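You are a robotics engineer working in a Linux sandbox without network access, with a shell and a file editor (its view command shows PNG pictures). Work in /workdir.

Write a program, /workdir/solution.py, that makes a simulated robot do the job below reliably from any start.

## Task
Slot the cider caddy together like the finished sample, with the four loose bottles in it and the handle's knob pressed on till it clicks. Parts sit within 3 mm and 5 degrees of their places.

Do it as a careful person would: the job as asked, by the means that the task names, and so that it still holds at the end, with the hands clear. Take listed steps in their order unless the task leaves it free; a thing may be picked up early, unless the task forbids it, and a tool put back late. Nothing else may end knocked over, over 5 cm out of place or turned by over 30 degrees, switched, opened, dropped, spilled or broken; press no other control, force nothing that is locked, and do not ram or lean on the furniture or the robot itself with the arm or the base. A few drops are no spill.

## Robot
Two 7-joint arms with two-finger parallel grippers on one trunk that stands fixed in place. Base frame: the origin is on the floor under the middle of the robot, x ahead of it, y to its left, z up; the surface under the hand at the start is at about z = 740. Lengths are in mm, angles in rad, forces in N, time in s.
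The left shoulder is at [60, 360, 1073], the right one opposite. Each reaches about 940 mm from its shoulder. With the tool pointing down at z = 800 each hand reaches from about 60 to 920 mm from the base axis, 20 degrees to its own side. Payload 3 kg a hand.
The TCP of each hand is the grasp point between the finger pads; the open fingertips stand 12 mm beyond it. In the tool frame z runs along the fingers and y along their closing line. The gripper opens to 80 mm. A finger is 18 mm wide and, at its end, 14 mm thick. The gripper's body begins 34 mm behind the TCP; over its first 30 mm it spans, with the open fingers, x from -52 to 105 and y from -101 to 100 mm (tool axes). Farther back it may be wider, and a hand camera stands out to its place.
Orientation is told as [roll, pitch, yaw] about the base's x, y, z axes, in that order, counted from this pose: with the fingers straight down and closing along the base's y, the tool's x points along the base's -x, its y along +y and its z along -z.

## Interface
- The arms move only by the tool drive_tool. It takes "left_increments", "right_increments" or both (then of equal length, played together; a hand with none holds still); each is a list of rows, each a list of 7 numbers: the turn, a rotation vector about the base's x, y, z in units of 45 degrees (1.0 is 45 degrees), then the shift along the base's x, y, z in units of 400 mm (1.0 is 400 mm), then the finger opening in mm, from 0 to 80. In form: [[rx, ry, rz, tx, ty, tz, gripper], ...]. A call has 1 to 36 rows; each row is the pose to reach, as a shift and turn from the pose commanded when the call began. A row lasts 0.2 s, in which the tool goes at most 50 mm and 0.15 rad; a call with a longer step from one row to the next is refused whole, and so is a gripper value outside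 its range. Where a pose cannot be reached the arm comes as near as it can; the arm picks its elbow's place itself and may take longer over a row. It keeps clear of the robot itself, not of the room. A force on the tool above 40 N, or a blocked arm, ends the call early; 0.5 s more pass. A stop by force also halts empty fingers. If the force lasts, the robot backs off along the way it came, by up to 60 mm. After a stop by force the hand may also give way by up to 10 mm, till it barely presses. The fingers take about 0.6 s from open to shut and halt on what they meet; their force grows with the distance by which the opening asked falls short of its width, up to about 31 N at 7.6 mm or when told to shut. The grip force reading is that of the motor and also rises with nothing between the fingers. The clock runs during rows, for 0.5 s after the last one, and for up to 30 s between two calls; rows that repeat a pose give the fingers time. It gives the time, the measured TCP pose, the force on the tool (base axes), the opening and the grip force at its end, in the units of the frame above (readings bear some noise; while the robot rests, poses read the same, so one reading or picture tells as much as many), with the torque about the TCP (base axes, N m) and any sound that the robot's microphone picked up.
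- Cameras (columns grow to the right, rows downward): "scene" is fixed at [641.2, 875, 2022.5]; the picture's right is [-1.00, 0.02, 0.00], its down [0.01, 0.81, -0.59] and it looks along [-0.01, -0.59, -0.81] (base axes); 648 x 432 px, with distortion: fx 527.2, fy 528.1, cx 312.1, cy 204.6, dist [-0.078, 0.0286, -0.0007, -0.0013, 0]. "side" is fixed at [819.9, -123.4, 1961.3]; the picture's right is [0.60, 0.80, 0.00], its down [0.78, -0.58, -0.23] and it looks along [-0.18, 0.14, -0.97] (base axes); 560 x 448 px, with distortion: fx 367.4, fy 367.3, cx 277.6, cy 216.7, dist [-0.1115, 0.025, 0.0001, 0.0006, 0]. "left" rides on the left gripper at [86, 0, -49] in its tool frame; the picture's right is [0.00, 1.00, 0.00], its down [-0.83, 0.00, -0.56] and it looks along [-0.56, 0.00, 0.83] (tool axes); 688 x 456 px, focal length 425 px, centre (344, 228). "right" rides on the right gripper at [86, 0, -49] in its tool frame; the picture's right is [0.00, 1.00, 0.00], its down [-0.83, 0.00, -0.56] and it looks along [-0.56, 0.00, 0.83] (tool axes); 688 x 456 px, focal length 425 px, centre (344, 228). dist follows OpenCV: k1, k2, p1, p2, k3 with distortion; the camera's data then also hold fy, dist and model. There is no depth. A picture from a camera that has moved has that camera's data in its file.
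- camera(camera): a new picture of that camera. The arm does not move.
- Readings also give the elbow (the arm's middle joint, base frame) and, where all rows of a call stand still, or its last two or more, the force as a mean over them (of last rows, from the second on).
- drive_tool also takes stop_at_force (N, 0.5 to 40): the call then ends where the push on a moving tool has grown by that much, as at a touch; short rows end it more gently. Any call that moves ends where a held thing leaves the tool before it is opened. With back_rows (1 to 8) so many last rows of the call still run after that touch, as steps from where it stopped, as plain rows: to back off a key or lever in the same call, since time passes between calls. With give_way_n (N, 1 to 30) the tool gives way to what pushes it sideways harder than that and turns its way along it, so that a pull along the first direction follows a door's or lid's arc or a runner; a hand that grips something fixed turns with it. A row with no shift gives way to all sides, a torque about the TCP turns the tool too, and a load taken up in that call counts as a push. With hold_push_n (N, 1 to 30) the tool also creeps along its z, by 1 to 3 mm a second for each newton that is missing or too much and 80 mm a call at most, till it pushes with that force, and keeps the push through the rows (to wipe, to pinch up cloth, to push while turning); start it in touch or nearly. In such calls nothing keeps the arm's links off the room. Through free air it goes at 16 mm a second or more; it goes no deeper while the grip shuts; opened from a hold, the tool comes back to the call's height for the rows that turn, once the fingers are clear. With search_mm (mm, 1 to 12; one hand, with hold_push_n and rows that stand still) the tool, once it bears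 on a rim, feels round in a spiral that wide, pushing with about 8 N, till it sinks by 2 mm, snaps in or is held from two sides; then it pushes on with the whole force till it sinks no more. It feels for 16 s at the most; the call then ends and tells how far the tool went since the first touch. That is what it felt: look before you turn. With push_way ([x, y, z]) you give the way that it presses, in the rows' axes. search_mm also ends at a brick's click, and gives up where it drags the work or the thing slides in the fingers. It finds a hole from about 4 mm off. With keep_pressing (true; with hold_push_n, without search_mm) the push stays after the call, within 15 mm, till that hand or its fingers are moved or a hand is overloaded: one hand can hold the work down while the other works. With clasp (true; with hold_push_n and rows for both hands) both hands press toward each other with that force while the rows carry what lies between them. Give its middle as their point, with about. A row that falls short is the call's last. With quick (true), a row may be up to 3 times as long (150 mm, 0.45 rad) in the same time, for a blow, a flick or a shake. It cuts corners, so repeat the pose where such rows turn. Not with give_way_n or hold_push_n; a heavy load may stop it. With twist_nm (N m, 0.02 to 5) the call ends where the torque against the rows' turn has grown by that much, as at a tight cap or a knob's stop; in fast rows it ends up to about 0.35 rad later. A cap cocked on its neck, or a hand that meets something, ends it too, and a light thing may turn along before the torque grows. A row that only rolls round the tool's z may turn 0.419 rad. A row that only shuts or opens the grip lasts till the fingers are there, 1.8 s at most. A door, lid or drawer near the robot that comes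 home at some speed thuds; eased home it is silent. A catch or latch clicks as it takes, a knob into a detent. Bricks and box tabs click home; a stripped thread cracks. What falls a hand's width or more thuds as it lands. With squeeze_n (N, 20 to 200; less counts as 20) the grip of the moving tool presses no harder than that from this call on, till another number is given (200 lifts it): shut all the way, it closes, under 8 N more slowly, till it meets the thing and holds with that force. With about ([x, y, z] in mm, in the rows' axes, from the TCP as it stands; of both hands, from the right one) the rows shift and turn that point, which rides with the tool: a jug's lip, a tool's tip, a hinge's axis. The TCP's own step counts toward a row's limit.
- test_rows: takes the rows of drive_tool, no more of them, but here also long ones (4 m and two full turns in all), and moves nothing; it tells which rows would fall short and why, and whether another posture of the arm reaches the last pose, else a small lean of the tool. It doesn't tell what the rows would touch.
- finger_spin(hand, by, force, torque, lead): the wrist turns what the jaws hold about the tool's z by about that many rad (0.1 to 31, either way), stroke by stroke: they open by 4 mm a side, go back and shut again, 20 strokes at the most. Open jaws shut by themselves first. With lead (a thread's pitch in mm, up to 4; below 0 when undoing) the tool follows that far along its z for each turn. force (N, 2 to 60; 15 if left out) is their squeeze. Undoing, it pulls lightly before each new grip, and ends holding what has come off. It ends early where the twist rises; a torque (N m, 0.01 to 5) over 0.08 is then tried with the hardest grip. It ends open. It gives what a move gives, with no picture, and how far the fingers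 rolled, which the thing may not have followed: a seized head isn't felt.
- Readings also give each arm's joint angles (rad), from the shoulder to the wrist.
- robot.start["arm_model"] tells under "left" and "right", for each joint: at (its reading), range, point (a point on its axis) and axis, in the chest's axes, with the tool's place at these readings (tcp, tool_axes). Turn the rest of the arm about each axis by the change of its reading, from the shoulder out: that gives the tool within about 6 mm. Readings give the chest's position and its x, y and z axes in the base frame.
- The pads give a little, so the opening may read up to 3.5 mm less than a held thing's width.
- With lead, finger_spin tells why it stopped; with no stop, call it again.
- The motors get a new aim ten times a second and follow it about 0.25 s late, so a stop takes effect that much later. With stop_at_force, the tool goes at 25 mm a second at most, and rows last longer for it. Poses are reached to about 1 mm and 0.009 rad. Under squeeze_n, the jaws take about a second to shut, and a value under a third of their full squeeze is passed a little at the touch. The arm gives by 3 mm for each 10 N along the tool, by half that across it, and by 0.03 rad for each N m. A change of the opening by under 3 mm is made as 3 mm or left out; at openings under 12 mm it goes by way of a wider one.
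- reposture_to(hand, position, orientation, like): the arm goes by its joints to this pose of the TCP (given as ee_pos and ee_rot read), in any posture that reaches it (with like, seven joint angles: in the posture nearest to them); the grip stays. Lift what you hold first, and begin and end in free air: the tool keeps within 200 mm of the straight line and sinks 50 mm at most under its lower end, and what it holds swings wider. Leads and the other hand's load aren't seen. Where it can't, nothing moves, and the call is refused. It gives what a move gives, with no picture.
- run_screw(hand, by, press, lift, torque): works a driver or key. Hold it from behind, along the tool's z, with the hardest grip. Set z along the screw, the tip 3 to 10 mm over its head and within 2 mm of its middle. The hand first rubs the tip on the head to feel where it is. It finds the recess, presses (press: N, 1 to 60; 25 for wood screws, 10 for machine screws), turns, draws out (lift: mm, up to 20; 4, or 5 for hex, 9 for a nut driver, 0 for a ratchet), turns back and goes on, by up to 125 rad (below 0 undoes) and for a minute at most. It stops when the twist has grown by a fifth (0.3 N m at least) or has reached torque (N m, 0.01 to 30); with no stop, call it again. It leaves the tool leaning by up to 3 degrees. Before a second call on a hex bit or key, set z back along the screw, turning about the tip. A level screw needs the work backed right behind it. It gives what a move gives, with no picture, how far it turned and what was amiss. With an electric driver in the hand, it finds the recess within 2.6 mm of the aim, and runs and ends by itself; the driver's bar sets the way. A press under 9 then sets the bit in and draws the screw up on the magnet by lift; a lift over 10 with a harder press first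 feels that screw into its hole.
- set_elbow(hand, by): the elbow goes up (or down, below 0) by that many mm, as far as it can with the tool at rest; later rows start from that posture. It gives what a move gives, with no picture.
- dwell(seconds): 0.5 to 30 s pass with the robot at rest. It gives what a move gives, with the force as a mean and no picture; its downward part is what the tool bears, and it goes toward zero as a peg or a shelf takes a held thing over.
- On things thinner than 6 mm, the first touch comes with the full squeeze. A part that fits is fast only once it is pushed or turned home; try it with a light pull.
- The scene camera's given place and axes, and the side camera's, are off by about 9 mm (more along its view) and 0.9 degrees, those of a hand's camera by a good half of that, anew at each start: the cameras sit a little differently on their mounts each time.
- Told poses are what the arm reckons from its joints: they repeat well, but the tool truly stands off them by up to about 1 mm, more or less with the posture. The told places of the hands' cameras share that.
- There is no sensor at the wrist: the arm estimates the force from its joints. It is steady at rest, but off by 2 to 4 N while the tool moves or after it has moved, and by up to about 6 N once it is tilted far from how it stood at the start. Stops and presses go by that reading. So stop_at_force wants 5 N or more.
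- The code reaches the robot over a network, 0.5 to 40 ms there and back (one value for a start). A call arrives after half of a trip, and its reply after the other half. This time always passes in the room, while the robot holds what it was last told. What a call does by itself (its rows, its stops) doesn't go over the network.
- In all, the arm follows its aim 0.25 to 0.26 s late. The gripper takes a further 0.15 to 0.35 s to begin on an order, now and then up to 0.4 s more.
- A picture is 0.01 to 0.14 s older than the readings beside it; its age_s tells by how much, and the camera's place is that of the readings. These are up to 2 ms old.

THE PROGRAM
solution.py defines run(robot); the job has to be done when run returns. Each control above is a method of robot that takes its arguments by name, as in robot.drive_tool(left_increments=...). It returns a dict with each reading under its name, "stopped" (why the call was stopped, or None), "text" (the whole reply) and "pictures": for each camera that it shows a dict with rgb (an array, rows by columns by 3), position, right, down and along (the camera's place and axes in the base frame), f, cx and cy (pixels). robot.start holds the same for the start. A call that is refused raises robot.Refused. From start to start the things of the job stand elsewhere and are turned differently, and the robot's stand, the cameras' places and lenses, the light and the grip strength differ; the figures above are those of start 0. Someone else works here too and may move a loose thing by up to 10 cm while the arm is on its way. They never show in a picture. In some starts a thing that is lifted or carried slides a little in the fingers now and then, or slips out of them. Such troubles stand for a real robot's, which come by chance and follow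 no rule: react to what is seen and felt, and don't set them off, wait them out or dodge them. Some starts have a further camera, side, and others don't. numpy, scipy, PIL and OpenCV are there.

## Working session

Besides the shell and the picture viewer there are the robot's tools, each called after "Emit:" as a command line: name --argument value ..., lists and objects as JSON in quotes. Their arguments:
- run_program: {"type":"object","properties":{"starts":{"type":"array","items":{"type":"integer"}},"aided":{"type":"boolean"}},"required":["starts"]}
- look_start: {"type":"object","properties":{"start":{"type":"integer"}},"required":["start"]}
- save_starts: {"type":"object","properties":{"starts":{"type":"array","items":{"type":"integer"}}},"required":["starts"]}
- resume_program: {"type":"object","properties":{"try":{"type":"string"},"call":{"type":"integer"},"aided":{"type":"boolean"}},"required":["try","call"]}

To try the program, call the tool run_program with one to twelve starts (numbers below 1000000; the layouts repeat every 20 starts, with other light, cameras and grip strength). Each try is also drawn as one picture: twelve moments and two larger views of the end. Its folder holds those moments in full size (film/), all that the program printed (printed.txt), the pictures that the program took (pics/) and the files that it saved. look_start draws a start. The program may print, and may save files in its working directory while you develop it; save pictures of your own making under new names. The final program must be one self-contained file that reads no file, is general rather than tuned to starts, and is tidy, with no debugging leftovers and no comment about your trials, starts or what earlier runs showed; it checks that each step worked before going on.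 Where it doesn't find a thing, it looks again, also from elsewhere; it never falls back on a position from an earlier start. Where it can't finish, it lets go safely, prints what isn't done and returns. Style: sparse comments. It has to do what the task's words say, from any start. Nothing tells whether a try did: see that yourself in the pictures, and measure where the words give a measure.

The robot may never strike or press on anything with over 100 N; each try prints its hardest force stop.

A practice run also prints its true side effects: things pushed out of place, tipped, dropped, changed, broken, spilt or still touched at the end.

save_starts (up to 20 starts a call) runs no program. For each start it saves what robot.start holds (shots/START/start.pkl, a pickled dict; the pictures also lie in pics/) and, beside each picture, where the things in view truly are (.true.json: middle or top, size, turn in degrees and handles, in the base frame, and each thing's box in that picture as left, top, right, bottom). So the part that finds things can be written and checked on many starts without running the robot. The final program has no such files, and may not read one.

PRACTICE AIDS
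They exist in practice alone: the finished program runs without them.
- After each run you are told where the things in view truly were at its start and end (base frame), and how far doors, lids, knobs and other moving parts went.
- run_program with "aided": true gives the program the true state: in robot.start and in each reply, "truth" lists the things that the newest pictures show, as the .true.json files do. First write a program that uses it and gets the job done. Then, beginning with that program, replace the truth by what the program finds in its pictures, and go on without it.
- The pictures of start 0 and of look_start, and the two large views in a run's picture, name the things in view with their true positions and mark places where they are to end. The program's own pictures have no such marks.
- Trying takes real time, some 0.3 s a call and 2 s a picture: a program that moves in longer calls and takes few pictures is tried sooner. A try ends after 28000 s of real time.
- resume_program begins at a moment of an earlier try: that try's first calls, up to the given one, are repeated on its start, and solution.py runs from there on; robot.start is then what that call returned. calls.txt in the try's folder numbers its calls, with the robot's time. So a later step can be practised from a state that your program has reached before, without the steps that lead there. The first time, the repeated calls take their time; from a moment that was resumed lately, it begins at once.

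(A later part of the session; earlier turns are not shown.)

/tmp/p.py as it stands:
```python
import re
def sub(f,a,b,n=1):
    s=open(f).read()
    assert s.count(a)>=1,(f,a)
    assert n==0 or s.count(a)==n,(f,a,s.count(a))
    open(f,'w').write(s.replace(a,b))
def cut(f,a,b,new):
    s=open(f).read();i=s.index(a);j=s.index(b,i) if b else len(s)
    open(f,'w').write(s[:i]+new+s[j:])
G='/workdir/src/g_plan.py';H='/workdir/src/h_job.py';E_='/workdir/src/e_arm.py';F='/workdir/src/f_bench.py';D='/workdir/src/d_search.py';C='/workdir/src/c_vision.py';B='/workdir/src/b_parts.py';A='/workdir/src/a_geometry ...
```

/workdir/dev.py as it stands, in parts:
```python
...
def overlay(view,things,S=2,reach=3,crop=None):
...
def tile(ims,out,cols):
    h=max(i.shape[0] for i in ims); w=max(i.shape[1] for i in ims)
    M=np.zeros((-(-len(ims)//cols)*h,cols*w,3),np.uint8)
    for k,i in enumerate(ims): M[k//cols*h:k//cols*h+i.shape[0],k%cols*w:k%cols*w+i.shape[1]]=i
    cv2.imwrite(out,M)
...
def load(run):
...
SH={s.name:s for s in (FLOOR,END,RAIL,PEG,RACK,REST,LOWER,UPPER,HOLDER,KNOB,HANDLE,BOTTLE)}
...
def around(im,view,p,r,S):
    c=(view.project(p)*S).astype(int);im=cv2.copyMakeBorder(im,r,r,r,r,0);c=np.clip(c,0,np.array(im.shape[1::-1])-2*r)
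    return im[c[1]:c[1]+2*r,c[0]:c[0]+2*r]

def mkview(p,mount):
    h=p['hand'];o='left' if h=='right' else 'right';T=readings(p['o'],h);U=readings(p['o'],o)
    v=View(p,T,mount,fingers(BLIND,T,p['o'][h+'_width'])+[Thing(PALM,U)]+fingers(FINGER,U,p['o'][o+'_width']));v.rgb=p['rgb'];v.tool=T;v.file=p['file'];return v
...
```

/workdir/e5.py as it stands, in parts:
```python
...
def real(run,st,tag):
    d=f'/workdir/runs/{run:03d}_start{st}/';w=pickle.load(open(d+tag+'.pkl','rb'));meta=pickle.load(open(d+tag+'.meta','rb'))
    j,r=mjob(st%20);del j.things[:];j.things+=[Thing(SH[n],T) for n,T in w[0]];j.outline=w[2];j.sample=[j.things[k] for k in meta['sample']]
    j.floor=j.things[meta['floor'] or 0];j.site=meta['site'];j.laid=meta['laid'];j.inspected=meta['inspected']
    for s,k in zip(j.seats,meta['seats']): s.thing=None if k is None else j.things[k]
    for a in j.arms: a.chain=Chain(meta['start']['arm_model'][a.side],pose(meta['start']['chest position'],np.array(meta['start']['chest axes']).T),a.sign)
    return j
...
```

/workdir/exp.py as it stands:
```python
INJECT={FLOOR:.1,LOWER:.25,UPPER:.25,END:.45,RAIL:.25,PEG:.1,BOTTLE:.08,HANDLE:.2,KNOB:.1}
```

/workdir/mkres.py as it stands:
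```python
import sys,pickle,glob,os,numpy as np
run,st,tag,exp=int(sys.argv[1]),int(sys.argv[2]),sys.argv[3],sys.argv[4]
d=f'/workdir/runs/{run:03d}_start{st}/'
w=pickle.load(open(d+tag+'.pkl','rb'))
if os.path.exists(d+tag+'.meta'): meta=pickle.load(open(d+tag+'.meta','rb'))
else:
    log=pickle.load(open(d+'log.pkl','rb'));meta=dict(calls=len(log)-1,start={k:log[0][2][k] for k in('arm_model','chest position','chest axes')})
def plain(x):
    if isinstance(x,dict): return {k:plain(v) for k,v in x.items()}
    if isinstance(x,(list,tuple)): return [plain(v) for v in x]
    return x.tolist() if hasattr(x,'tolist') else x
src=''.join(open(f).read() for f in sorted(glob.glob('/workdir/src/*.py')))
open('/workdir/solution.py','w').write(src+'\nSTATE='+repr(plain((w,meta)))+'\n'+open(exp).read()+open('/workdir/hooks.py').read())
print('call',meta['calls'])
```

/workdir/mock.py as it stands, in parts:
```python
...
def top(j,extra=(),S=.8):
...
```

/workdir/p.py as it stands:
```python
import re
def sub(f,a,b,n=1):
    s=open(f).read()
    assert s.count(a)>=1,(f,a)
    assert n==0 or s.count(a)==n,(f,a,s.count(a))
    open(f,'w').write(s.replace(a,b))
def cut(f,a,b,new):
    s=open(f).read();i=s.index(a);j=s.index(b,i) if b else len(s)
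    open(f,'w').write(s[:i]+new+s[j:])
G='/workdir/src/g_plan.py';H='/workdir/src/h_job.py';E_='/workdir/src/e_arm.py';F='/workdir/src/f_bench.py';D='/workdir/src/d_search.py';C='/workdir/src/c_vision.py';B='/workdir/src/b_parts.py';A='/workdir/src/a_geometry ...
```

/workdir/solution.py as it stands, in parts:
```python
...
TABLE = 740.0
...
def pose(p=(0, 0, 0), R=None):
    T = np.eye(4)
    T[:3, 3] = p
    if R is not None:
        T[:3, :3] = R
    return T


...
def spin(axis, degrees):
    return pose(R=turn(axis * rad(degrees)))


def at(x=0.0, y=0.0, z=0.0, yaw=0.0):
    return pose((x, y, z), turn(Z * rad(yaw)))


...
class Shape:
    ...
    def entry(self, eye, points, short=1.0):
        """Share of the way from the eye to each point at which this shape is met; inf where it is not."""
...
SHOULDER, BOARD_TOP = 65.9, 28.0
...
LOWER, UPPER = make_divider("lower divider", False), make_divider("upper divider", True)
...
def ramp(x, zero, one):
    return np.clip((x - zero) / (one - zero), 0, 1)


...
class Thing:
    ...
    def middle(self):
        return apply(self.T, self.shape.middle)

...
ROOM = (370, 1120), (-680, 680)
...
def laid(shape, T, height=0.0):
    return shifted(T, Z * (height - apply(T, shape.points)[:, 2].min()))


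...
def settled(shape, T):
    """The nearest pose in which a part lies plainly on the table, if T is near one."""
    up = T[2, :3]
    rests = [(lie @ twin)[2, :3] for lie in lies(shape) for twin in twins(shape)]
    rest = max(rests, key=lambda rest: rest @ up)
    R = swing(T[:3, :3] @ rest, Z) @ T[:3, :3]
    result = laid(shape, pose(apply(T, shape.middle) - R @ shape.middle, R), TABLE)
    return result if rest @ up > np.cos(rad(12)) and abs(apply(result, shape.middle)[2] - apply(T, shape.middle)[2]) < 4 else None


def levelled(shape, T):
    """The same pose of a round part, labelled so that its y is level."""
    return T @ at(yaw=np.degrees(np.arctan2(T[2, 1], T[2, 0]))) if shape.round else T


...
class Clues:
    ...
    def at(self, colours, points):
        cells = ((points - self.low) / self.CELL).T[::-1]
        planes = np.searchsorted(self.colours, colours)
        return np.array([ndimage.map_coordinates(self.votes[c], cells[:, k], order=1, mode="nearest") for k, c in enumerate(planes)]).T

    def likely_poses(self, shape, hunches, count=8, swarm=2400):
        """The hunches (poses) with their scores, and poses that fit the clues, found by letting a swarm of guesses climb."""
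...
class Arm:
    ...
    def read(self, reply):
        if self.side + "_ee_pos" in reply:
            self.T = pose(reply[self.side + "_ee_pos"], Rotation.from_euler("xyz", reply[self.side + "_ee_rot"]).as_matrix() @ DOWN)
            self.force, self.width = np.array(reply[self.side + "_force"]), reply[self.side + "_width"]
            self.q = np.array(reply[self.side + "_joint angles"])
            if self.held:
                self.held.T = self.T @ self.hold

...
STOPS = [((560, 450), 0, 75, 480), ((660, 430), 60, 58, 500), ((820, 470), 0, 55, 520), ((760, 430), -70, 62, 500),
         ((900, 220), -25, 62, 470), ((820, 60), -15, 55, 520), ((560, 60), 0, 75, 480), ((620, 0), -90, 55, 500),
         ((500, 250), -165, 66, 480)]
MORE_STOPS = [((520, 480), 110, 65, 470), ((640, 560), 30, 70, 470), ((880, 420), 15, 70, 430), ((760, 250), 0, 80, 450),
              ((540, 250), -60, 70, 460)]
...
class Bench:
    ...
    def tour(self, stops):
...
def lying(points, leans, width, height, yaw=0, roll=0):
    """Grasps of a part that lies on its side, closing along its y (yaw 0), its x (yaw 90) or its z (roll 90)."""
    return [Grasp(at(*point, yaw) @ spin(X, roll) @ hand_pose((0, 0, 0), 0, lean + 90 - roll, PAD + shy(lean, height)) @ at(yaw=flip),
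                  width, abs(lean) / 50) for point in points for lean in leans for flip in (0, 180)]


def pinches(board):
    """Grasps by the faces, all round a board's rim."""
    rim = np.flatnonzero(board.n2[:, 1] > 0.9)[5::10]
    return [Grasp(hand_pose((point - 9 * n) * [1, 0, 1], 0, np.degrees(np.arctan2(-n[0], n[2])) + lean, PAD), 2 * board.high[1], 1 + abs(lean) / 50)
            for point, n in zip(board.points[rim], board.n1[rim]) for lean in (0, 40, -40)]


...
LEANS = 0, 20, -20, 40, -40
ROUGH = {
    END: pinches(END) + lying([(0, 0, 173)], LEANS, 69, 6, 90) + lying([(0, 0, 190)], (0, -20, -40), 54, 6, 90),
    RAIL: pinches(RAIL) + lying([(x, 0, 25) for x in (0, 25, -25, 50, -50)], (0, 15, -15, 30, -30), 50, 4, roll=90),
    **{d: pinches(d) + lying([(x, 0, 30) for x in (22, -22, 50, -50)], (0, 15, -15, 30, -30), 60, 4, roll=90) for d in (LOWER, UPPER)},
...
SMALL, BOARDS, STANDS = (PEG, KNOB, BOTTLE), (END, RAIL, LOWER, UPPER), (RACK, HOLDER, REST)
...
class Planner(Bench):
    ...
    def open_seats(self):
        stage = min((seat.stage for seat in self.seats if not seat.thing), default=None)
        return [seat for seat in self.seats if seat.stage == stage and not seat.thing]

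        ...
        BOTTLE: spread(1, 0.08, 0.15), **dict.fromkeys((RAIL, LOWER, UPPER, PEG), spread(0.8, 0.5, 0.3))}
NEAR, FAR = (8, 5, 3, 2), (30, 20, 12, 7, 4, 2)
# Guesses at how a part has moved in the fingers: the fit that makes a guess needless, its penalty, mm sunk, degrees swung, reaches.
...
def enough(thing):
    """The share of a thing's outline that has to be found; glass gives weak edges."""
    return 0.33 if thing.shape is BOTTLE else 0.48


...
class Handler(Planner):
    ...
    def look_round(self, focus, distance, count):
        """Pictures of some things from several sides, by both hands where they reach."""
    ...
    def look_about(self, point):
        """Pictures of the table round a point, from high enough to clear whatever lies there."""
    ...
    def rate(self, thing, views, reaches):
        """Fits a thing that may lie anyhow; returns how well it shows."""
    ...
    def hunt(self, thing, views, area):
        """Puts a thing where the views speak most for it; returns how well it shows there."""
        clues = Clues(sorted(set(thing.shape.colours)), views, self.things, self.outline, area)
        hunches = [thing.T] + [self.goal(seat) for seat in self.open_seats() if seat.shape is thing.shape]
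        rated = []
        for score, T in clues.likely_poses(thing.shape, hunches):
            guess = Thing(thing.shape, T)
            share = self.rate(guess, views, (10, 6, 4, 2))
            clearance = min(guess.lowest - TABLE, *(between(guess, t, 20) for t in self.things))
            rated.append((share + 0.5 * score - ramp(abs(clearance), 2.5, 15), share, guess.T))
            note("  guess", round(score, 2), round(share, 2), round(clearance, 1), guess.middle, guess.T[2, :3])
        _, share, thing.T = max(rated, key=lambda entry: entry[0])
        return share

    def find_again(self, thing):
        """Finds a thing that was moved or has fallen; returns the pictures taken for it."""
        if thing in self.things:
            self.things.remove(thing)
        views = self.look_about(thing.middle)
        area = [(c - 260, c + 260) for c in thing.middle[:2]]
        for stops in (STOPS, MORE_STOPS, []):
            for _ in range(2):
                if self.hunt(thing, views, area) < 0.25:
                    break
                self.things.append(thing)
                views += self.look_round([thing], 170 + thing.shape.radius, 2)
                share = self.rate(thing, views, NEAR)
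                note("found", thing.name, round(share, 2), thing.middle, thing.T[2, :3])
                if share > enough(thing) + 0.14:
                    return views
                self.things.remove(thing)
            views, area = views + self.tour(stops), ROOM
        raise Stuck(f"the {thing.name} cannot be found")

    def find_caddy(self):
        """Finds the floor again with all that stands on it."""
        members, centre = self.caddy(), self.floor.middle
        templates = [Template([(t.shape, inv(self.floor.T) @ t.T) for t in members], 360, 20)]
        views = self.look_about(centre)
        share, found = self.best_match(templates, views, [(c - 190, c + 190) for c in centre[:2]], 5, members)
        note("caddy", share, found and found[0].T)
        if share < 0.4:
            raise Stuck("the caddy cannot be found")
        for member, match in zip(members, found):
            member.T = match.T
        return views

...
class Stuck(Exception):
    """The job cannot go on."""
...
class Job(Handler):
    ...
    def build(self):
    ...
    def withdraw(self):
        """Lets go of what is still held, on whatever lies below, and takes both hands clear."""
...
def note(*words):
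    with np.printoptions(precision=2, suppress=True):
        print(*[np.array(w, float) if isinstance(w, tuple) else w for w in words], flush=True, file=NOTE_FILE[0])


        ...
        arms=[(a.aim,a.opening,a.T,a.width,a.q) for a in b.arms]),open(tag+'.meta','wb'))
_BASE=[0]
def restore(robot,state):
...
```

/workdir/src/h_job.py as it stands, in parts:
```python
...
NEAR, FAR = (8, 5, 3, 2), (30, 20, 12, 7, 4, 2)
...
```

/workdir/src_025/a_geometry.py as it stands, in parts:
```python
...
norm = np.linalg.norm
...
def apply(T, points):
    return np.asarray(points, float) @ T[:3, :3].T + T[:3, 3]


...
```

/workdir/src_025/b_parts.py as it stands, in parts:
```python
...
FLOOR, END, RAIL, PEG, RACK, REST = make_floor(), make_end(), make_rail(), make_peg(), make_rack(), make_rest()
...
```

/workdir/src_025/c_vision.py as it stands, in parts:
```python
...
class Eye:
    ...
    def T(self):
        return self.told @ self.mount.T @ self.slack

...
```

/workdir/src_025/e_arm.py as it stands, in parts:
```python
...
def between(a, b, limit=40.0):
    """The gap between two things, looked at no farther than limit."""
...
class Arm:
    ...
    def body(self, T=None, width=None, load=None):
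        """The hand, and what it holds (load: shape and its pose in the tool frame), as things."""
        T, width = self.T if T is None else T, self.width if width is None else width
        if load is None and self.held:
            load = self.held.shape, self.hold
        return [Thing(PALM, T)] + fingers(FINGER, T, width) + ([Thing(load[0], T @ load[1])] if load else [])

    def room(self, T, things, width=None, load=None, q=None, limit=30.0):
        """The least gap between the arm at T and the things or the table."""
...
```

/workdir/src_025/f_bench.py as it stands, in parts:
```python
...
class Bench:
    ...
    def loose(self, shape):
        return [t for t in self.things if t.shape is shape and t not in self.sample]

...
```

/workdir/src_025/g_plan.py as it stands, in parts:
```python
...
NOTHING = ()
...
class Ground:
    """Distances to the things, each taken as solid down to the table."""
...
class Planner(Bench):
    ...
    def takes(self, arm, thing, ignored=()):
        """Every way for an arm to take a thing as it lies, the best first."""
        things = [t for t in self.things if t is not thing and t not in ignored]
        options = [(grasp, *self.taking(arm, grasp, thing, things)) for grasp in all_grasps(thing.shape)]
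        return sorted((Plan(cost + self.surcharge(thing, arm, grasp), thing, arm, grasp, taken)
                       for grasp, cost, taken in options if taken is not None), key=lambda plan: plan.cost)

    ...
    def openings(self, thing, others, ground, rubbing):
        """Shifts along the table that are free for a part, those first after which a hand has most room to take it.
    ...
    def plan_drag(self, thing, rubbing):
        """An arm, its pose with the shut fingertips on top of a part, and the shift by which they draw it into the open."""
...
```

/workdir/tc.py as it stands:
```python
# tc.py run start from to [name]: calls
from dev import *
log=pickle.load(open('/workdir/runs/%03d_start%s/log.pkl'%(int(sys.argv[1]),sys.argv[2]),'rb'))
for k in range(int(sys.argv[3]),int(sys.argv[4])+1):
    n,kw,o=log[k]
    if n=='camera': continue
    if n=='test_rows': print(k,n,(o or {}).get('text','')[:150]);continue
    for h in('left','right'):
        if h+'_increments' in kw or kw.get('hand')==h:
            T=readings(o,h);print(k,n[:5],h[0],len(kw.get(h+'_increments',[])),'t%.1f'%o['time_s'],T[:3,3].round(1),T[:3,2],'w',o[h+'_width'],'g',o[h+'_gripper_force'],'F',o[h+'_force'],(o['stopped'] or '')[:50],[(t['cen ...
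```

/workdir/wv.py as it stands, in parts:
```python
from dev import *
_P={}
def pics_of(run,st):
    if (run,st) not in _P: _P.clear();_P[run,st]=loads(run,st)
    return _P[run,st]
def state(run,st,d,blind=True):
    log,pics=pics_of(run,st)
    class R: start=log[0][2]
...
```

View /workdir/v/a.png

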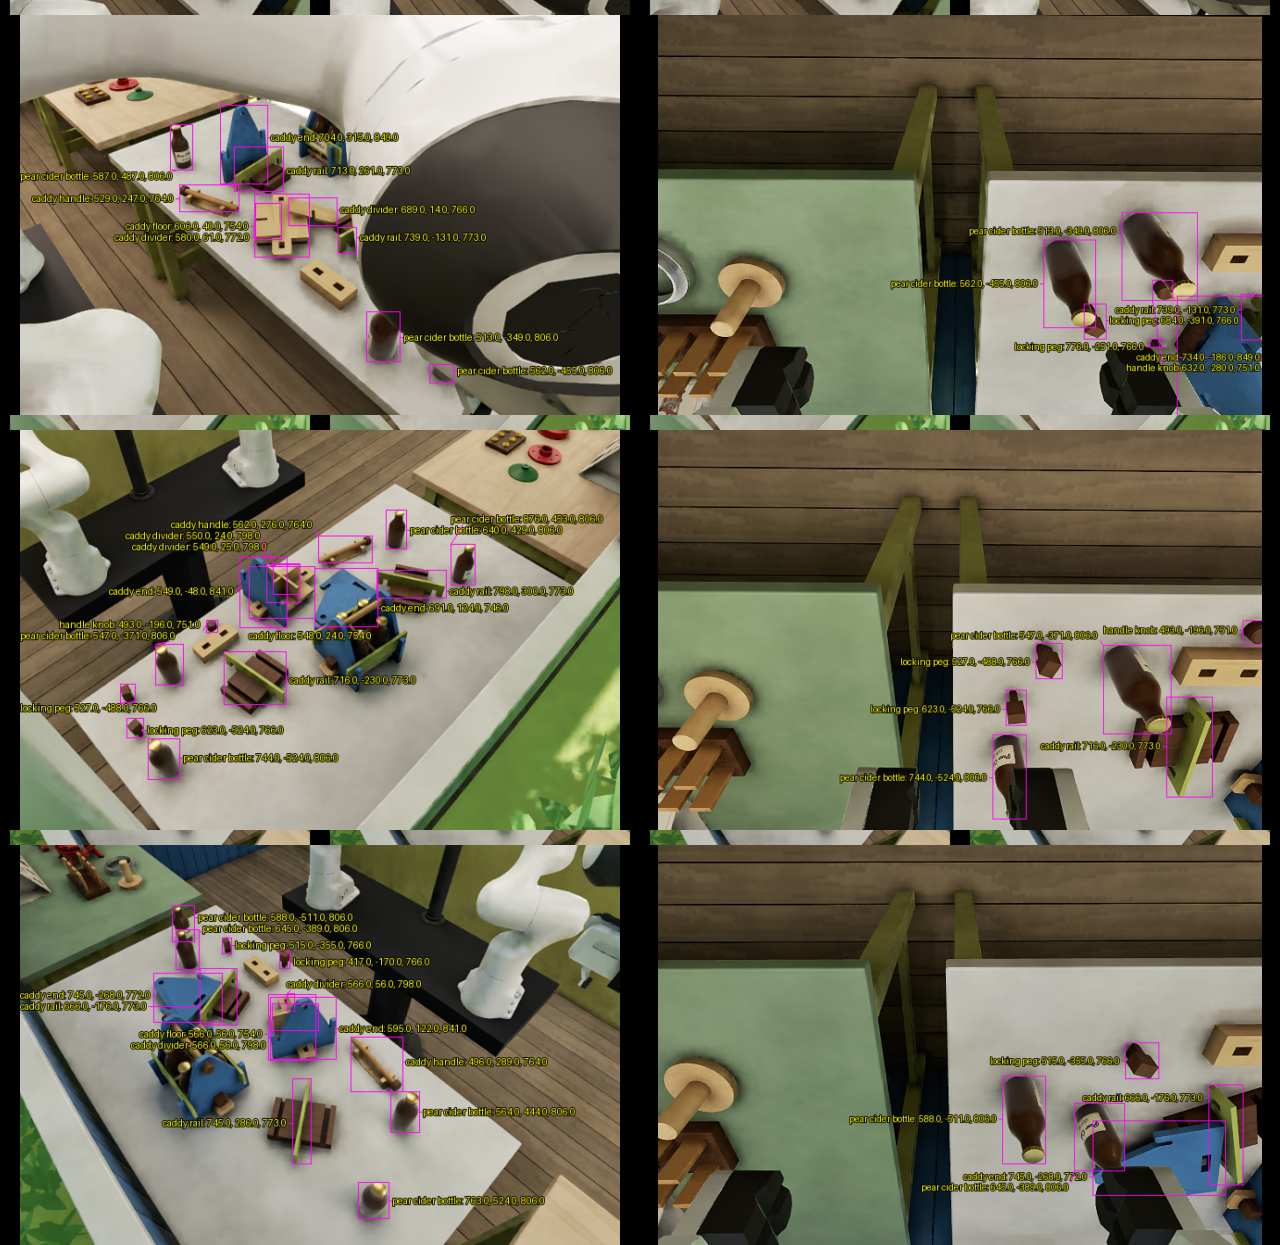

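```bash
cd /workdir && for s in 37 24; do grep -B6 "raise the end is not" runs/025_start$s/notes.txt | cut -c1-160; done; grep -A3 "^fill end" runs/025_start38/notes.txt | grep -E "^(fill|grip)" | cut -c1-120; tail -12 runs/025_start37/notes.txt | grep -v guess | cut -c1-140; ls runs/025_start37/s*.pkl | tail -1; cat > x4.py <<'EOF'
from e5 import *
import glob
j=real(25,37,sorted(glob.glob('runs/025_start37/s*.meta'))[-1][-8:-5]);t=j.loose(END)[0]
print(t.middle,t.T[:3,2],[(x.name,round(float(between(t,x,60)),1)) for x in j.things if x is not t and between(t,x,60)<60])
oth=[x for x in j.things if x is not t]
for a in j.arms:
    for p in j.takes(a,t,oth)[:5]:
        tool=t.T@p.taken@p.grasp.T
        print(a.side,p.grasp.width,round(p.cost,1),tool[:3,2],tool[:3,0],[(x.name,round(float(a.room(tool,[x],p.grasp.opening,NOTHING)),1)) for x in oth if min(between(b,x) for b in a.body(tool,80,NOTHING))<3])
    print(len(j.takes(a,t)))
for rub in (False,True): r=j.plan_drag(t,rub);print(r and (r[0].side,r[1][:3,3],r[2]),j.openings(t,oth,Ground(oth),rub)[:3])
cv2.imwrite('v/a.png',top(j,[t.hull],.7))
EOF
python3 x4.py
```

```text
review floor 0.92/664 lower divider 0.90/423 upper divider 0.84/449 rack 0.89/1280 rail 0.97/564 bottle 0.87/588 end 0.99/1504 rest 0.88/831 handle 0.90/990
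--- step 8 call 318 pic 76 cpu 102
fill end right+ 5.6 [  0.   0. 198.] [ 0.  0. -1.]
spot end [  0.93 107.  ] [ 0.03  0.44 -0.61 -0.01  0.    0.  ]
spot end [ 0.89 80.  ] [ 0.39  0.25  0.02  0.   -0.   -0.  ]
grip end 0.0 [-0.78  0.   -0.13 -0.   -0.   -0.  ]
  raise the end is not where it was ['fill', 'pick', 'pick', 'take_hold', 'close_on', '__init__']
spot bottle [  0.76 273.  ] [ 1.37  0.08 -0.37  0.    0.01  0.02]
--- step 9 call 299 pic 80 cpu 79
fill end left+ 4.2 [  0.   0. 198.] [ 0.  0. -1.]
spot end [  0.95 103.  ] [ 0.72  0.24  1.35 -0.    0.    0.  ]
spot end [  0.95 103.  ] [ 0.43 -0.02  0.31  0.   -0.    0.  ]
grip end 0.0 [-0.08  0.33 -0.12 -0.   -0.    0.01]
  raise the end is not where it was ['fill', 'pick', 'pick', 'take_hold', 'close_on', '__init__']
fill end left 0.4 [  0.   0. 198.] [ 0.  0. -1.]
grip end 11.8 [-0.24  0.19 -0.78 -0.    0.   -0.01]
fill end left 0.4 [  0.   0. 198.] [ 0.  0. -1.]
grip end 11.8 [-0.53  0.3   0.23 -0.   -0.01 -0.  ]
fill end right 0.6 [  0.   0. 198.] [ 0.  0. -1.]
grip end 11.8 [ 0.13 -0.23 -0.32 -0.   -0.    0.  ]
fill end right 16.2 [  0.   0. 198.] [ 0.  0. -1.]
grip end 11.8 [ 0.13 -0.28 -0.26  0.   -0.    0.  ]
spot end [  0.99 110.  ] [ 1.11  0.35 -0.05  0.   -0.   -0.  ]
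grip end 11.8 [-0.52  0.23 -0.27 -0.01  0.    0.01]
watch 0.88 floor 0.95/257 [-0.2 -0.3 -0.  -0.   0.   0. ]
load end 0.0 0.99/414 [-0.25 -1.94  0.73 -0.49  0.1   0.25] [0.99]
watch 0.87 floor 0.91/252 [ 0.3  0.2 -0.2  0.   0.   0. ]
load end 0.0 0.97/386 [-0.32 -1.65  0.67 -0.4   0.13  0.37] [0.97]
watch 0.85 floor 0.85/233 [ 1.  -0.1  0.2 -0.   0.  -0.3]
load end 0.0 0.97/309 [-0.36 -2.08  0.6  -0.53  0.11  0.28] [0.97]
pushed False [-0.6 -4.7  1.6] [ 0.1 -1.3  2.1] -0.14838396583857127
watch 0.88 floor 0.83/263 [ 0.2  0.  -0.1 -0.   0.   0.1] end 0.97/355 [-0.1 -0.   0.1  0.1  0.1  0.1]
placed end [0.21 0.1 ] [-0.04  0.19  0.16  0.05  0.07  0.03]
--- step 18 call 641 pic 142 cpu 284
runs/025_start37/s18.pkl
[691.12 123.79 746.  ] [ 0.02 -1.   -0.  ] [('floor', 31.0), ('end', 14.3), ('end', 56.3), ('rail', 38.3), ('upper divider', 58.9), ('bottle', 47.3), ('rack', -4.0), ('lower divider', 56.1), ('rail', 18.1), ('floor', 24.9), ('upper divider', 54.9), ('rest', 25.9), ('handle', 40.3)]
left 69 3.6 [ 0.  0. -1.] [-0.02  1.    0.  ] [('rail', -18.1), ('upper divider', -1.7), ('bottle', -7.5), ('bottle', -1.1), ('upper divider', 0.1)]
left 54 3.6 [ 0.  0. -1.] [-0.02  1.    0.  ] [('rail', -18.8), ('upper divider', -3.6), ('bottle', -7.5), ('bottle', -1.5), ('upper divider', -3.4)]
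left 69 4.2 [ 0.01 -0.34 -0.94] [-0.02  0.94 -0.34] [('end', -5.6), ('rail', -1.5), ('bottle', -7.8)]
left 69 4.4 [-0.01  0.34 -0.94] [-0.02  0.94  0.34] [('end', -5.2), ('rail', -2.2), ('upper divider', -3.1), ('bottle', -6.0), ('bottle', -16.5), ('end', -4.3), ('upper divider', -3.0)]
left 69 4.6 [ 0.01 -0.64 -0.77] [ 0.02 -0.77  0.64] [('end', -5.9), ('rail', -1.4), ('bottle', -2.2)]
0
right 54 4.8 [ 0.  0. -1.] [ 0.02 -1.   -0.  ] [('rail', -18.8), ('upper divider', -1.9), ('bottle', -7.5), ('bottle', -1.5), ('upper divider', -1.7)]
right 54 5.0 [-0.01  0.34 -0.94] [ 0.02 -0.94 -0.34] [('end', -3.2), ('rail', -2.1), ('upper divider', -2.5), ('bottle', -18.8), ('end', 0.8), ('upper divider', -3.6)]
right 69 5.0 [-0.01  0.34 -0.94] [ 0.02 -0.94 -0.34] [('rail', -3.2), ('upper divider', -2.4), ('bottle', -6.2), ('bottle', -16.9), ('upper divider', -3.7)]
right 69 5.2 [ 0.  0. -1.] [ 0.02 -1.   -0.  ] [('rail', -18.1), ('upper divider', -2.2), ('bottle', -7.8), ('upper divider', 0.1)]
right 54 5.5 [-0.01  0.64 -0.77] [-0.02  0.77  0.64] [('floor', 2.0), ('end', -5.9), ('rail', -2.0), ('bottle', -18.8), ('end', -4.5), ('floor', 2.3)]
0
('left', array([691.12, 123.79, 763.4 ]), array([-20.78,  12.  ,   0.  ])) [[-20.78  12.     0.  ]
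 [-23.18  -6.21  -0.  ]
 [-20.78 -12.     0.  ]]
('left', array([691.12, 123.79, 763.4 ]), array([-20.78,  12.  ,   0.  ])) [[-20.78  12.     0.  ]
 [-23.18  -6.21  -0.  ]
 [-20.78 -12.     0.  ]]
```

View /workdir/v/a.png

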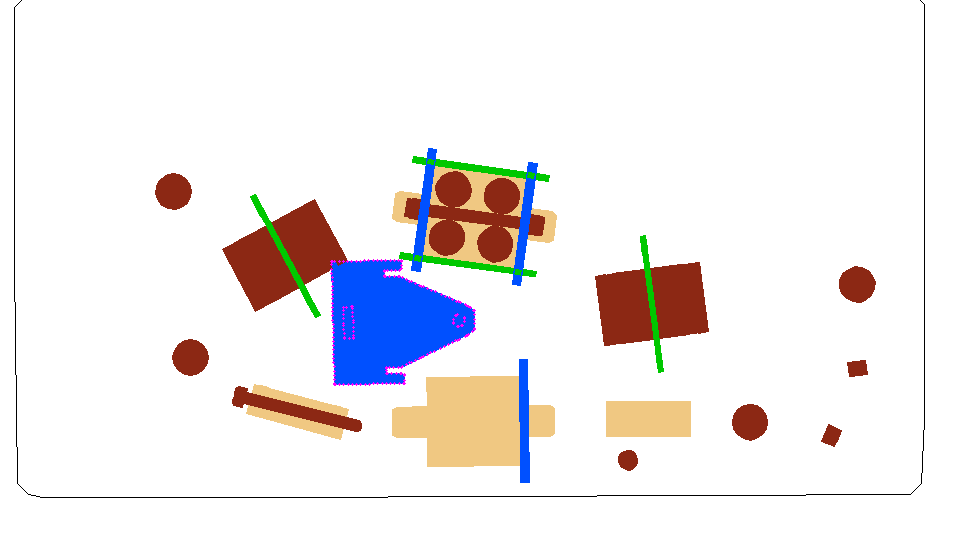

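```bash
cd /workdir && python3 - <<'EOF'
import pickle,glob,numpy as np
n=0;carries=0
for d in sorted(glob.glob('runs/0[12]*_start*')):
    try: log=pickle.load(open(d+'/log.pkl','rb'))
    except Exception: continue
    if log[0][2].get('time_s',0)>1 or len(log)<200: continue
    n+=1;g={}
    for k,(nm,kw,o) in enumerate(log):
        if not o or nm!='drive_tool': continue
        for h in('left','right'):
            r=kw.get(h+'_increments')
            if not r: continue
            if r[-1][6]==0 and o[h+'_width']>3 and h not in g: g[h]=(o['time_s'],o[h+'_ee_pos'],o[h+'_width'],k);carries+=1
            if 'held thing left' in o['text'] and h in g:
                t,p,w,k0=g[h];print(d[5:],h,'w',w,'calls after grip',k-k0,'dt %.1f'%(o['time_s']-t),'moved',(np.array(o[h+'_ee_pos'])-p).round(),(o['stopped'] or '')[:10])
            if r[-1][6]>0: g.pop(h,None)
print(n,carries)
EOF
```

```text
015_start1 left w 26.6 calls after grip 157 dt 154.1 moved [138. 104. 176.] stopped in
015_start14 right w 26.6 calls after grip 4 dt 14.5 moved [  14. -307.   49.] stopped in
015_start14 left w 25.2 calls after grip 17 dt 13.2 moved [ 54. 257. 183.] stopped in
022_start11 right w 26.0 calls after grip 1 dt 1.4 moved [ 0. -0. 33.] stopped in
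022_start11 right w 26.0 calls after grip 1 dt 1.6 moved [ 0.  1. 37.] stopped in
022_start11 left w 43.9 calls after grip 3 dt 3.6 moved [-30.   0.  27.] stopped in
022_start8 left w 43.9 calls after grip 1 dt 2.2 moved [ 0. -0. 40.] stopped in
023_start21 left w 27.0 calls after grip 3 dt 8.2 moved [117. 388.  28.] stopped in
023_start35 right w 43.9 calls after grip 3 dt 4.1 moved [-77. -10.  26.] stopped in
023_start35 left w 7.4 calls after grip 1 dt 1.6 moved [ 0.  0. 37.] stopped in
31 485
```

```bash
cd /workdir && grep -l "had moved" runs/*/notes.txt runs/*/printed.txt 2>/dev/null | head; python3 - <<'EOF'
import pickle,glob,numpy as np
for d in sorted(glob.glob('runs/0*_start*')):
    try: log=pickle.load(open(d+'/log.pkl','rb'))
    except Exception: continue
    if len(log)<60 or log[0][2].get('time_s',0)>1: continue
    known={};hands=[];out=[]
    for k,(nm,kw,o) in enumerate(log):
        if not o: continue
        if nm=='drive_tool': hands+=[o[h+'_ee_pos'] for h in('left','right') if h+'_increments' in kw and o[h+'_ee_pos'][2]<1000 and o[h+'_width']<79]
        for t in o.get('truth') or []:
            L=known.setdefault(t['name'],[]);c=np.array(t['centre'])
            if not any(np.linalg.norm(c-x)<6 for x in L):
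                if k>48 and (not hands or np.linalg.norm(np.array(hands)[:,:2]-c[:2],axis=1).min()>110): out.append((k,t['name'],c.tolist(),min([int(np.linalg.norm(c-x)) for x in L] or [-1])))
                L.append(c)
    out=[x for x in out if x[3]>0 and x[2][2]<860]
    if out: print(d[5:],out[:3])
EOF
```

```text
016_start1 [(79, 'grooved holder', [747.0, 398.0, 754.0], 558)]
016_start22 [(95, 'grooved holder', [819.0, 236.0, 754.0], 520), (138, 'caddy divider', [682.0, -181.0, 778.0], 35)]
016_start66 [(54, 'grooved holder', [756.0, 349.0, 754.0], 543)]
022_start8 [(795, 'handle knob', [1214.0, -1480.0, 14.0], 1475)]
025_start37 [(252, 'caddy handle', [563.0, 276.0, 764.0], 26), (252, 'handle rest', [564.0, 275.0, 752.0], 26)]
```

```bash
cd /workdir && python3 - <<'EOF'
import pickle,glob,numpy as np
N={'locking peg':2,'pear cider bottle':4,'caddy divider':2,'caddy end':2,'caddy rail':2,'grooved holder':2};n=0;names=set()
for d in sorted(glob.glob('runs/0*_start*')):
    try: log=pickle.load(open(d+'/log.pkl','rb'))
    except Exception: continue
    if log[0][2].get('time_s',0)>1: continue
    known={};n+=1
    for k,(nm,kw,o) in enumerate(log):
        if not o: continue
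        if nm=='drive_tool' and any(kw[x][-1][6]==0 for x in kw if 'incr' in x): break
        for t in o.get('truth') or []:
            L=known.setdefault(t['name'],[]);c=np.array(t['centre']);names.add(t['name'])
            if not any(np.linalg.norm(c-x[1])<4 for x in L): L.append((k,c))
    out={a:[(k,c.tolist()) for k,c in L] for a,L in known.items() if len(L)>N.get(a,1)}
    if out: print(d[5:],str(out)[:300])
print(n,names)
EOF
```

```text
62 {'grooved holder', 'caddy floor', 'caddy rail', 'key holder', 'handle rest', 'caddy handle', 'finished sample', 'handle knob', 'caddy divider', 'caddy end', 'locking peg', 'pear cider bottle'}
```

```bash
cd /workdir && cat > q.py <<'EOF'
from p import *
sub(G,'''    END: pinches(END) + lying([(0, 0, 173)], LEANS, 69, 6, 90) + lying([(0, 0, 190)], (0, -20, -40), 54, 6, 90),
''','''    END: pinches(END),
''')
sub(D,'''def levelled(shape, T):''','''def toppled(board, T):
    """The poses of a board that has fallen over from T, to either side."""
    return [T @ at(y=side * board.high[1]) @ spin(X, -90 * side) @ at(y=-side * board.high[1]) for side in (1, -1)]


def levelled(shape, T):''')
sub(H,'''        rated = []
        for score, T in clues.likely_poses(thing.shape, hunches):''','''        hunches += [fallen for T in hunches if thing.shape in BOARDS for fallen in toppled(thing.shape, T)]
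        rated = []
        for score, T in clues.likely_poses(thing.shape, hunches):''')
cut(H,'''    def find_again(self, thing):''','''    def find_caddy(self):''','''    def find_again(self, thing):
        """Finds a thing that was moved or has fallen; returns the pictures taken for it.

        One that is not wanted yet may lie under another part, and is sought again when its turn comes.
        """
        self.things.remove(thing)
        last, views = thing.T, self.look_about(thing.middle)
        area = [(c - 260, c + 260) for c in thing.middle[:2]]
        for stops in (STOPS, MORE_STOPS, []):
            for _ in range(2):
                thing.T = last
                if self.hunt(thing, views, area) < 0.25:
                    break
                self.things.append(thing)
                views += self.look_round([thing], 170 + thing.shape.radius, 2)
                share = self.rate(thing, views, NEAR)
                note("found", thing.name, round(share, 2), thing.middle, thing.T[2, :3])
                if share > enough(thing) + 0.14:
                    return views
                self.things.remove(thing)
            views, area = views + self.tour(stops), ROOM
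        thing.T = last
        self.things.append(thing)
        if thing is self.floor or any(seat.shape is thing.shape for seat in self.open_seats()):
            raise Stuck(f"the {thing.name} cannot be found")
        return views

''')
sub(H,'''        self.things.remove(thing)
        last, views''','''        if thing in self.things:
            self.things.remove(thing)
        last, views''')
EOF
python3 q.py; grep -n -B2 -A12 "^INJECT upper" runs/025_start33/notes.txt | grep -E "step|INJECT|hunt" | head; grep -E "^(hunt|review)" runs/025_start33/notes.txt | cut -c1-220 | head -4;  grep -E "^--- step" runs/025_start33/notes.txt | tail -1; cat > x5.py <<'EOF'
from wv import *
run,st,hn=map(int,sys.argv[1:4])
log,pics=pics_of(run,st);d=pickle.load(open(f'runs/{run:03d}_start{st}/h{hn:02d}.pkl','rb'))
class R: start=log[0][2]
b=Job(R);b.things+=[Thing(SH[n],T) for n,T in d['things']];b.floor=b.things[0];b.sample=b.things[1:16];b.outline=d['outline']
for a in b.arms: a.mount.T=d['mounts'][a.side]
views=[mkview(pics[k],getattr(b,pics[k]['hand']).mount) for k in d['pics']]
t=Thing(SH[d['thing'][0]],d['thing'][1]);t0=time.time();print(b.hunt(t,views,d['area']),t.middle,time.time()-t0)
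tile([around(overlay(v,[t]+b.things,S=2),v,t.middle,400,2) for v in views[:4]],'v/a.png',4)
EOF
echo "INJECT={}" > exp.py; cat src/*.py > solution.py; python3 x5.py 25 33 2
```

```text
47:INJECT upper divider [662.89  23.68 881.62] low 112 call 204
51-hunt 1 upper divider [662.89  23.68 881.62] pics [51, 52, 53, 54] call 224
hunt 1 upper divider [662.89  23.68 881.62] pics [51, 52, 53, 54] call 224
review floor 0.80/1486 lower divider 0.12/798 rack 0.82/1316 rail 0.96/772 end 0.96/734 upper divider 0.90/762
hunt 2 lower divider [606.24  39.17 797.95] pics [57, 58, 59, 60] call 250
hunt 3 lower divider [378.37  71.12 749.71] pics [57, 58, 59, 60, 61, 62] call 258
--- step 6 call 190 pic 49 cpu 60
  guess -0.03 0.22 0.0 [605.15  41.04 798.83] [0.01 0.05 1.  ]
  guess -0.03 0.22 0.1 [605.17  41.09 798.84] [0.01 0.05 1.  ]
  guess 0.13 0.83 -0.3 [579.84  61.03 771.72] [ 0. -1. -0.]
  guess 0.04 0.6 -5.2 [629.62  18.62 770.14] [ 0.04  0.99 -0.14]
  guess 0.13 0.83 -0.3 [579.84  61.03 771.73] [ 0. -1. -0.]
  guess 0.04 0.64 -5.5 [629.5  19.1 770.5] [ 0.02  0.99 -0.15]
  guess 0.15 0.23 -2.0 [591.77  53.19 775.18] [ 0.03 -0.99  0.11]
  guess 0.14 0.2 1.0 [603.42  46.21 773.61] [-0.01  1.   -0.  ]
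  guess 0.14 0.28 -2.6 [378.44  72.48 750.21] [-0.11  0.99  0.06]
  guess 0.14 0.14 -2.3 [593.53  32.92 774.26] [0.04 1.   0.07]
  guess 0.14 0.22 -0.0 [327.38  42.58 770.  ] [-0. -0.  1.]
  guess 0.14 0.06 6.1 [279.19  76.13 752.21] [0.03 1.   0.01]
  guess 0.14 0.18 12.8 [295.94  47.13 786.11] [ 0.05  0.   -1.  ]
  guess 0.14 0.31 -3.0 [377.52  71.24 749.53] [ 0.13  0.99 -0.01]
0.8273504273504273 [579.84  61.03 771.72] 4.863941431045532
```

```bash
cd /workdir && cat >> x5.py <<'EOF'
true=t.T;rng=np.random.default_rng(0)
for reaches in ((10,6,4,2),FAR,(45,30,20,12,7,4,2)):
    ok=[]
    for k in range(12):
        rng=np.random.default_rng(k);m=apply(true,t.shape.middle);g=Thing(t.shape,at(*(m+np.r_[rng.normal(size=2)*12,0]),rng.normal()*10)@at(*-m)@true)
        s=b.rate(g,views,reaches);ok.append('%.2f/%d'%(s,norm(g.middle-m)))
    print(reaches,*ok)
EOF
python3 x5.py 25 33 2 | tail -3
```

```text
(10, 6, 4, 2) 0.82/0 0.51/4 0.68/2 0.16/36 0.26/6 0.42/14 0.11/24 0.65/2 0.18/28 0.26/7 0.47/7 0.26/9
(30, 20, 12, 7, 4, 2) 0.57/1 0.65/2 0.66/2 0.15/37 0.64/2 0.63/3 0.34/8 0.66/2 0.49/4 0.65/3 0.60/3 0.63/2
(45, 30, 20, 12, 7, 4, 2) 0.65/2 0.65/2 0.66/2 0.55/62 0.65/2 0.64/2 0.58/3 0.66/2 0.56/4 0.64/3 0.65/2 0.66/2
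```

```bash
cd /workdir && cat > q.py <<'EOF'
from p import *
sub(D,'''    """The nearest pose in which a part lies plainly on the table, if T is near one."""''','''    """The nearest pose in which a part lies plainly on the table or on the caddy's floor, if T is near one."""''')
sub(D,'''    result = laid(shape, pose(apply(T, shape.middle) - R @ shape.middle, R), TABLE)
''','''    level = TABLE + BOARD_TOP * (Thing(shape, T).lowest > TABLE + BOARD_TOP / 2)
    result = laid(shape, pose(apply(T, shape.middle) - R @ shape.middle, R), level)
''')
cut(H,'''        rated = []
        for score, T in clues.likely_poses''','''    def find_again(''','''        poses, best = clues.likely_poses(thing.shape, hunches), (-np.inf, 0.0, thing.T)
        for reaches in (MEDIUM, FAR):
            for score, T in poses if best[1] < enough(thing) + 0.25 else ():
                guess = Thing(thing.shape, T)
                share = self.rate(guess, views, reaches)
                clearance = min(guess.lowest - TABLE, *(between(guess, t, 20) for t in self.things))
                best = max(best, (share + 0.5 * score - ramp(abs(clearance), 2.5, 15), share, guess.T), key=lambda entry: entry[0])
                note("  guess", round(score, 2), round(share, 2), round(clearance, 1), guess.middle, guess.T[2, :3])
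        _, share, thing.T = best
        return share

''')
sub(H,'''NEAR, FAR = (8, 5, 3, 2), (30, 20, 12, 7, 4, 2)''','''NEAR, MEDIUM, FAR = (8, 5, 3, 2), (10, 6, 4, 2), (30, 20, 12, 7, 4, 2)''')
EOF
python3 q.py; cat src/*.py > solution.py; python3 x5.py 25 33 2 | tail -4; cat > ek.py <<'EOF'
def run(robot):
    job = restore(robot,STATE); job.clicked=bool(job.seats[-1].thing)
    lower=job.seats[0].thing;upper=job.loose(UPPER)[0]
    upper.T=at(662.9,23.7,851.6,140);job.missing.append(upper)
    job.left.read(robot.start);job.right.read(robot.start);o=robot.dwell(seconds=0.5)
    for a in job.arms: a.read(o);a.aim=a.T;a.opening=max(a.width,20)
    adv=job.advance
    job.advance=lambda: adv() and not job.seats[2].thing
    try:
        job.build()
    except (Trouble, Stuck) as reason:
        print(f"Cannot go on: {reason}.")
    job.withdraw()
EOF
python3 mkres.py 25 33 s06 ek.py; sed -i "s/^_BASE=\[0\]/_BASE=[0]/" solution.py; python3 tc.py 25 33 203 208 | cut -c1-120
```

```text
0.8205128205128205 [579.8   61.01 772.  ] 4.897115468978882
(10, 6, 4, 2) 0.82/0 0.52/4 0.72/0 0.13/35 0.25/6 0.46/14 0.12/24 0.68/0 0.18/27 0.30/6 0.47/7 0.23/7
(30, 20, 12, 7, 4, 2) 0.82/0 0.74/1 0.82/0 0.15/36 0.68/0 0.66/2 0.35/8 0.74/1 0.52/2 0.66/2 0.59/4 0.81/0
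(45, 30, 20, 12, 7, 4, 2) 0.69/0 0.74/1 0.75/1 0.56/62 0.75/1 0.73/1 0.56/3 0.74/1 0.52/2 0.67/2 0.68/1 0.79/0
call 190
203 test_rows every row is in reach
204 drive r 17 t368.6 [660.9 -18.1 904.8] [ 0.01  0.   -1.  ] w 8.1 g 33.3 F [2.8, 0.0, -1.1]  []
205 drive r 3 t369.7 [653.5  -7.7 916.8] [ 0.  0. -1.] w 20.0 g 0.0 F [1.2, -0.2, -1.1]  []
206 drive r 11 t372.4 [653.1  -8.1 967.1] [ 0.01  0.   -1.  ] w 20.0 g 0.0 F [0.5, 1.0, -1.9]  []
207 drive r 7 t374.4 [ 653.4   -8.2 1000.1] [ 0.01  0.   -1.  ] w 20.0 g 0.1 F [2.6, 0.3, -1.3]  []
208 test_rows every row is in reach
```

Emit:
resume_program --try "runs/025_start33" --call 207 --aided true

```text
start 33: the program ran to its end; ended at 730 s after 193 calls; force stops 0; side effects: none; picture: runs/026_start33/film.png
truly, at the start (base frame, mm): caddy floor middle [697.0, 68.0, 754.0], turned -3.0 degrees; caddy divider middle [723.0, 207.0, 778.0], turned 10.0 degrees; caddy divider middle [744.0, -76.0, 778.0], turned -5.0 degrees; caddy end middle [704.0, 315.0, 849.0], turned 10.0 degrees; locking peg middle [776.0, -251.0, 766.0], turned -88.0 degrees; caddy rail middle [713.0, 261.0, 773.0], turned 10.0 degrees; caddy end middle [734.0, -186.0, 849.0], turned -5.0 degrees; locking peg middle [490.0, 49.0, 766.0], turned 61.0 degrees; caddy rail middle [739.0, -131.0, 773.0], turned -5.0 degrees; pear cider bottle middle [760.0, 422.0, 806.0], turned 96.0 degrees; pear cider bottle middle [587.0, 487.0, 806.0], turned -3.0 degrees; pear cider bottle middle [513.0, -349.0, 806.0], turned -171.0 degrees; pear cider bottle middle [562.0, -455.0, 806.0], turned 97.0 degrees; caddy handle middle [529.0, 247.0, 764.0], turned 19.0 degrees; handle knob middle [632.0, -280.0, 751.0], turned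 138.0 degrees; handle rest middle [531.0, 247.0, 752.0], turned -71.0 degrees
truly, at the end (base frame, mm): caddy floor middle [606.0, 39.0, 754.0], turned -130.0 degrees; caddy divider middle [606.0, 39.0, 798.0], turned 50.0 degrees; caddy divider middle [605.0, 39.0, 798.0], turned 140.0 degrees; caddy end middle [653.0, 94.0, 841.0], turned -40.0 degrees; locking peg middle [776.0, -251.0, 766.0], turned -88.0 degrees; caddy rail middle [713.0, 261.0, 773.0], turned 10.0 degrees; caddy end middle [734.0, -186.0, 849.0], turned -5.0 degrees; locking peg middle [684.0, -391.0, 766.0], turned -120.0 degrees; caddy rail middle [739.0, -131.0, 773.0], turned -5.0 degrees; pear cider bottle middle [760.0, 422.0, 806.0], turned 96.0 degrees; pear cider bottle middle [587.0, 487.0, 806.0], turned -3.0 degrees; pear cider bottle middle [513.0, -349.0, 806.0], turned -171.0 degrees; pear cider bottle middle [562.0, -455.0, 806.0], turned 97.0 degrees; caddy handle middle [529.0, 247.0, 764.0], turned 19.0 degrees; handle knob middle [632.0, -280.0, 751.0], turned 138.0 degrees
```

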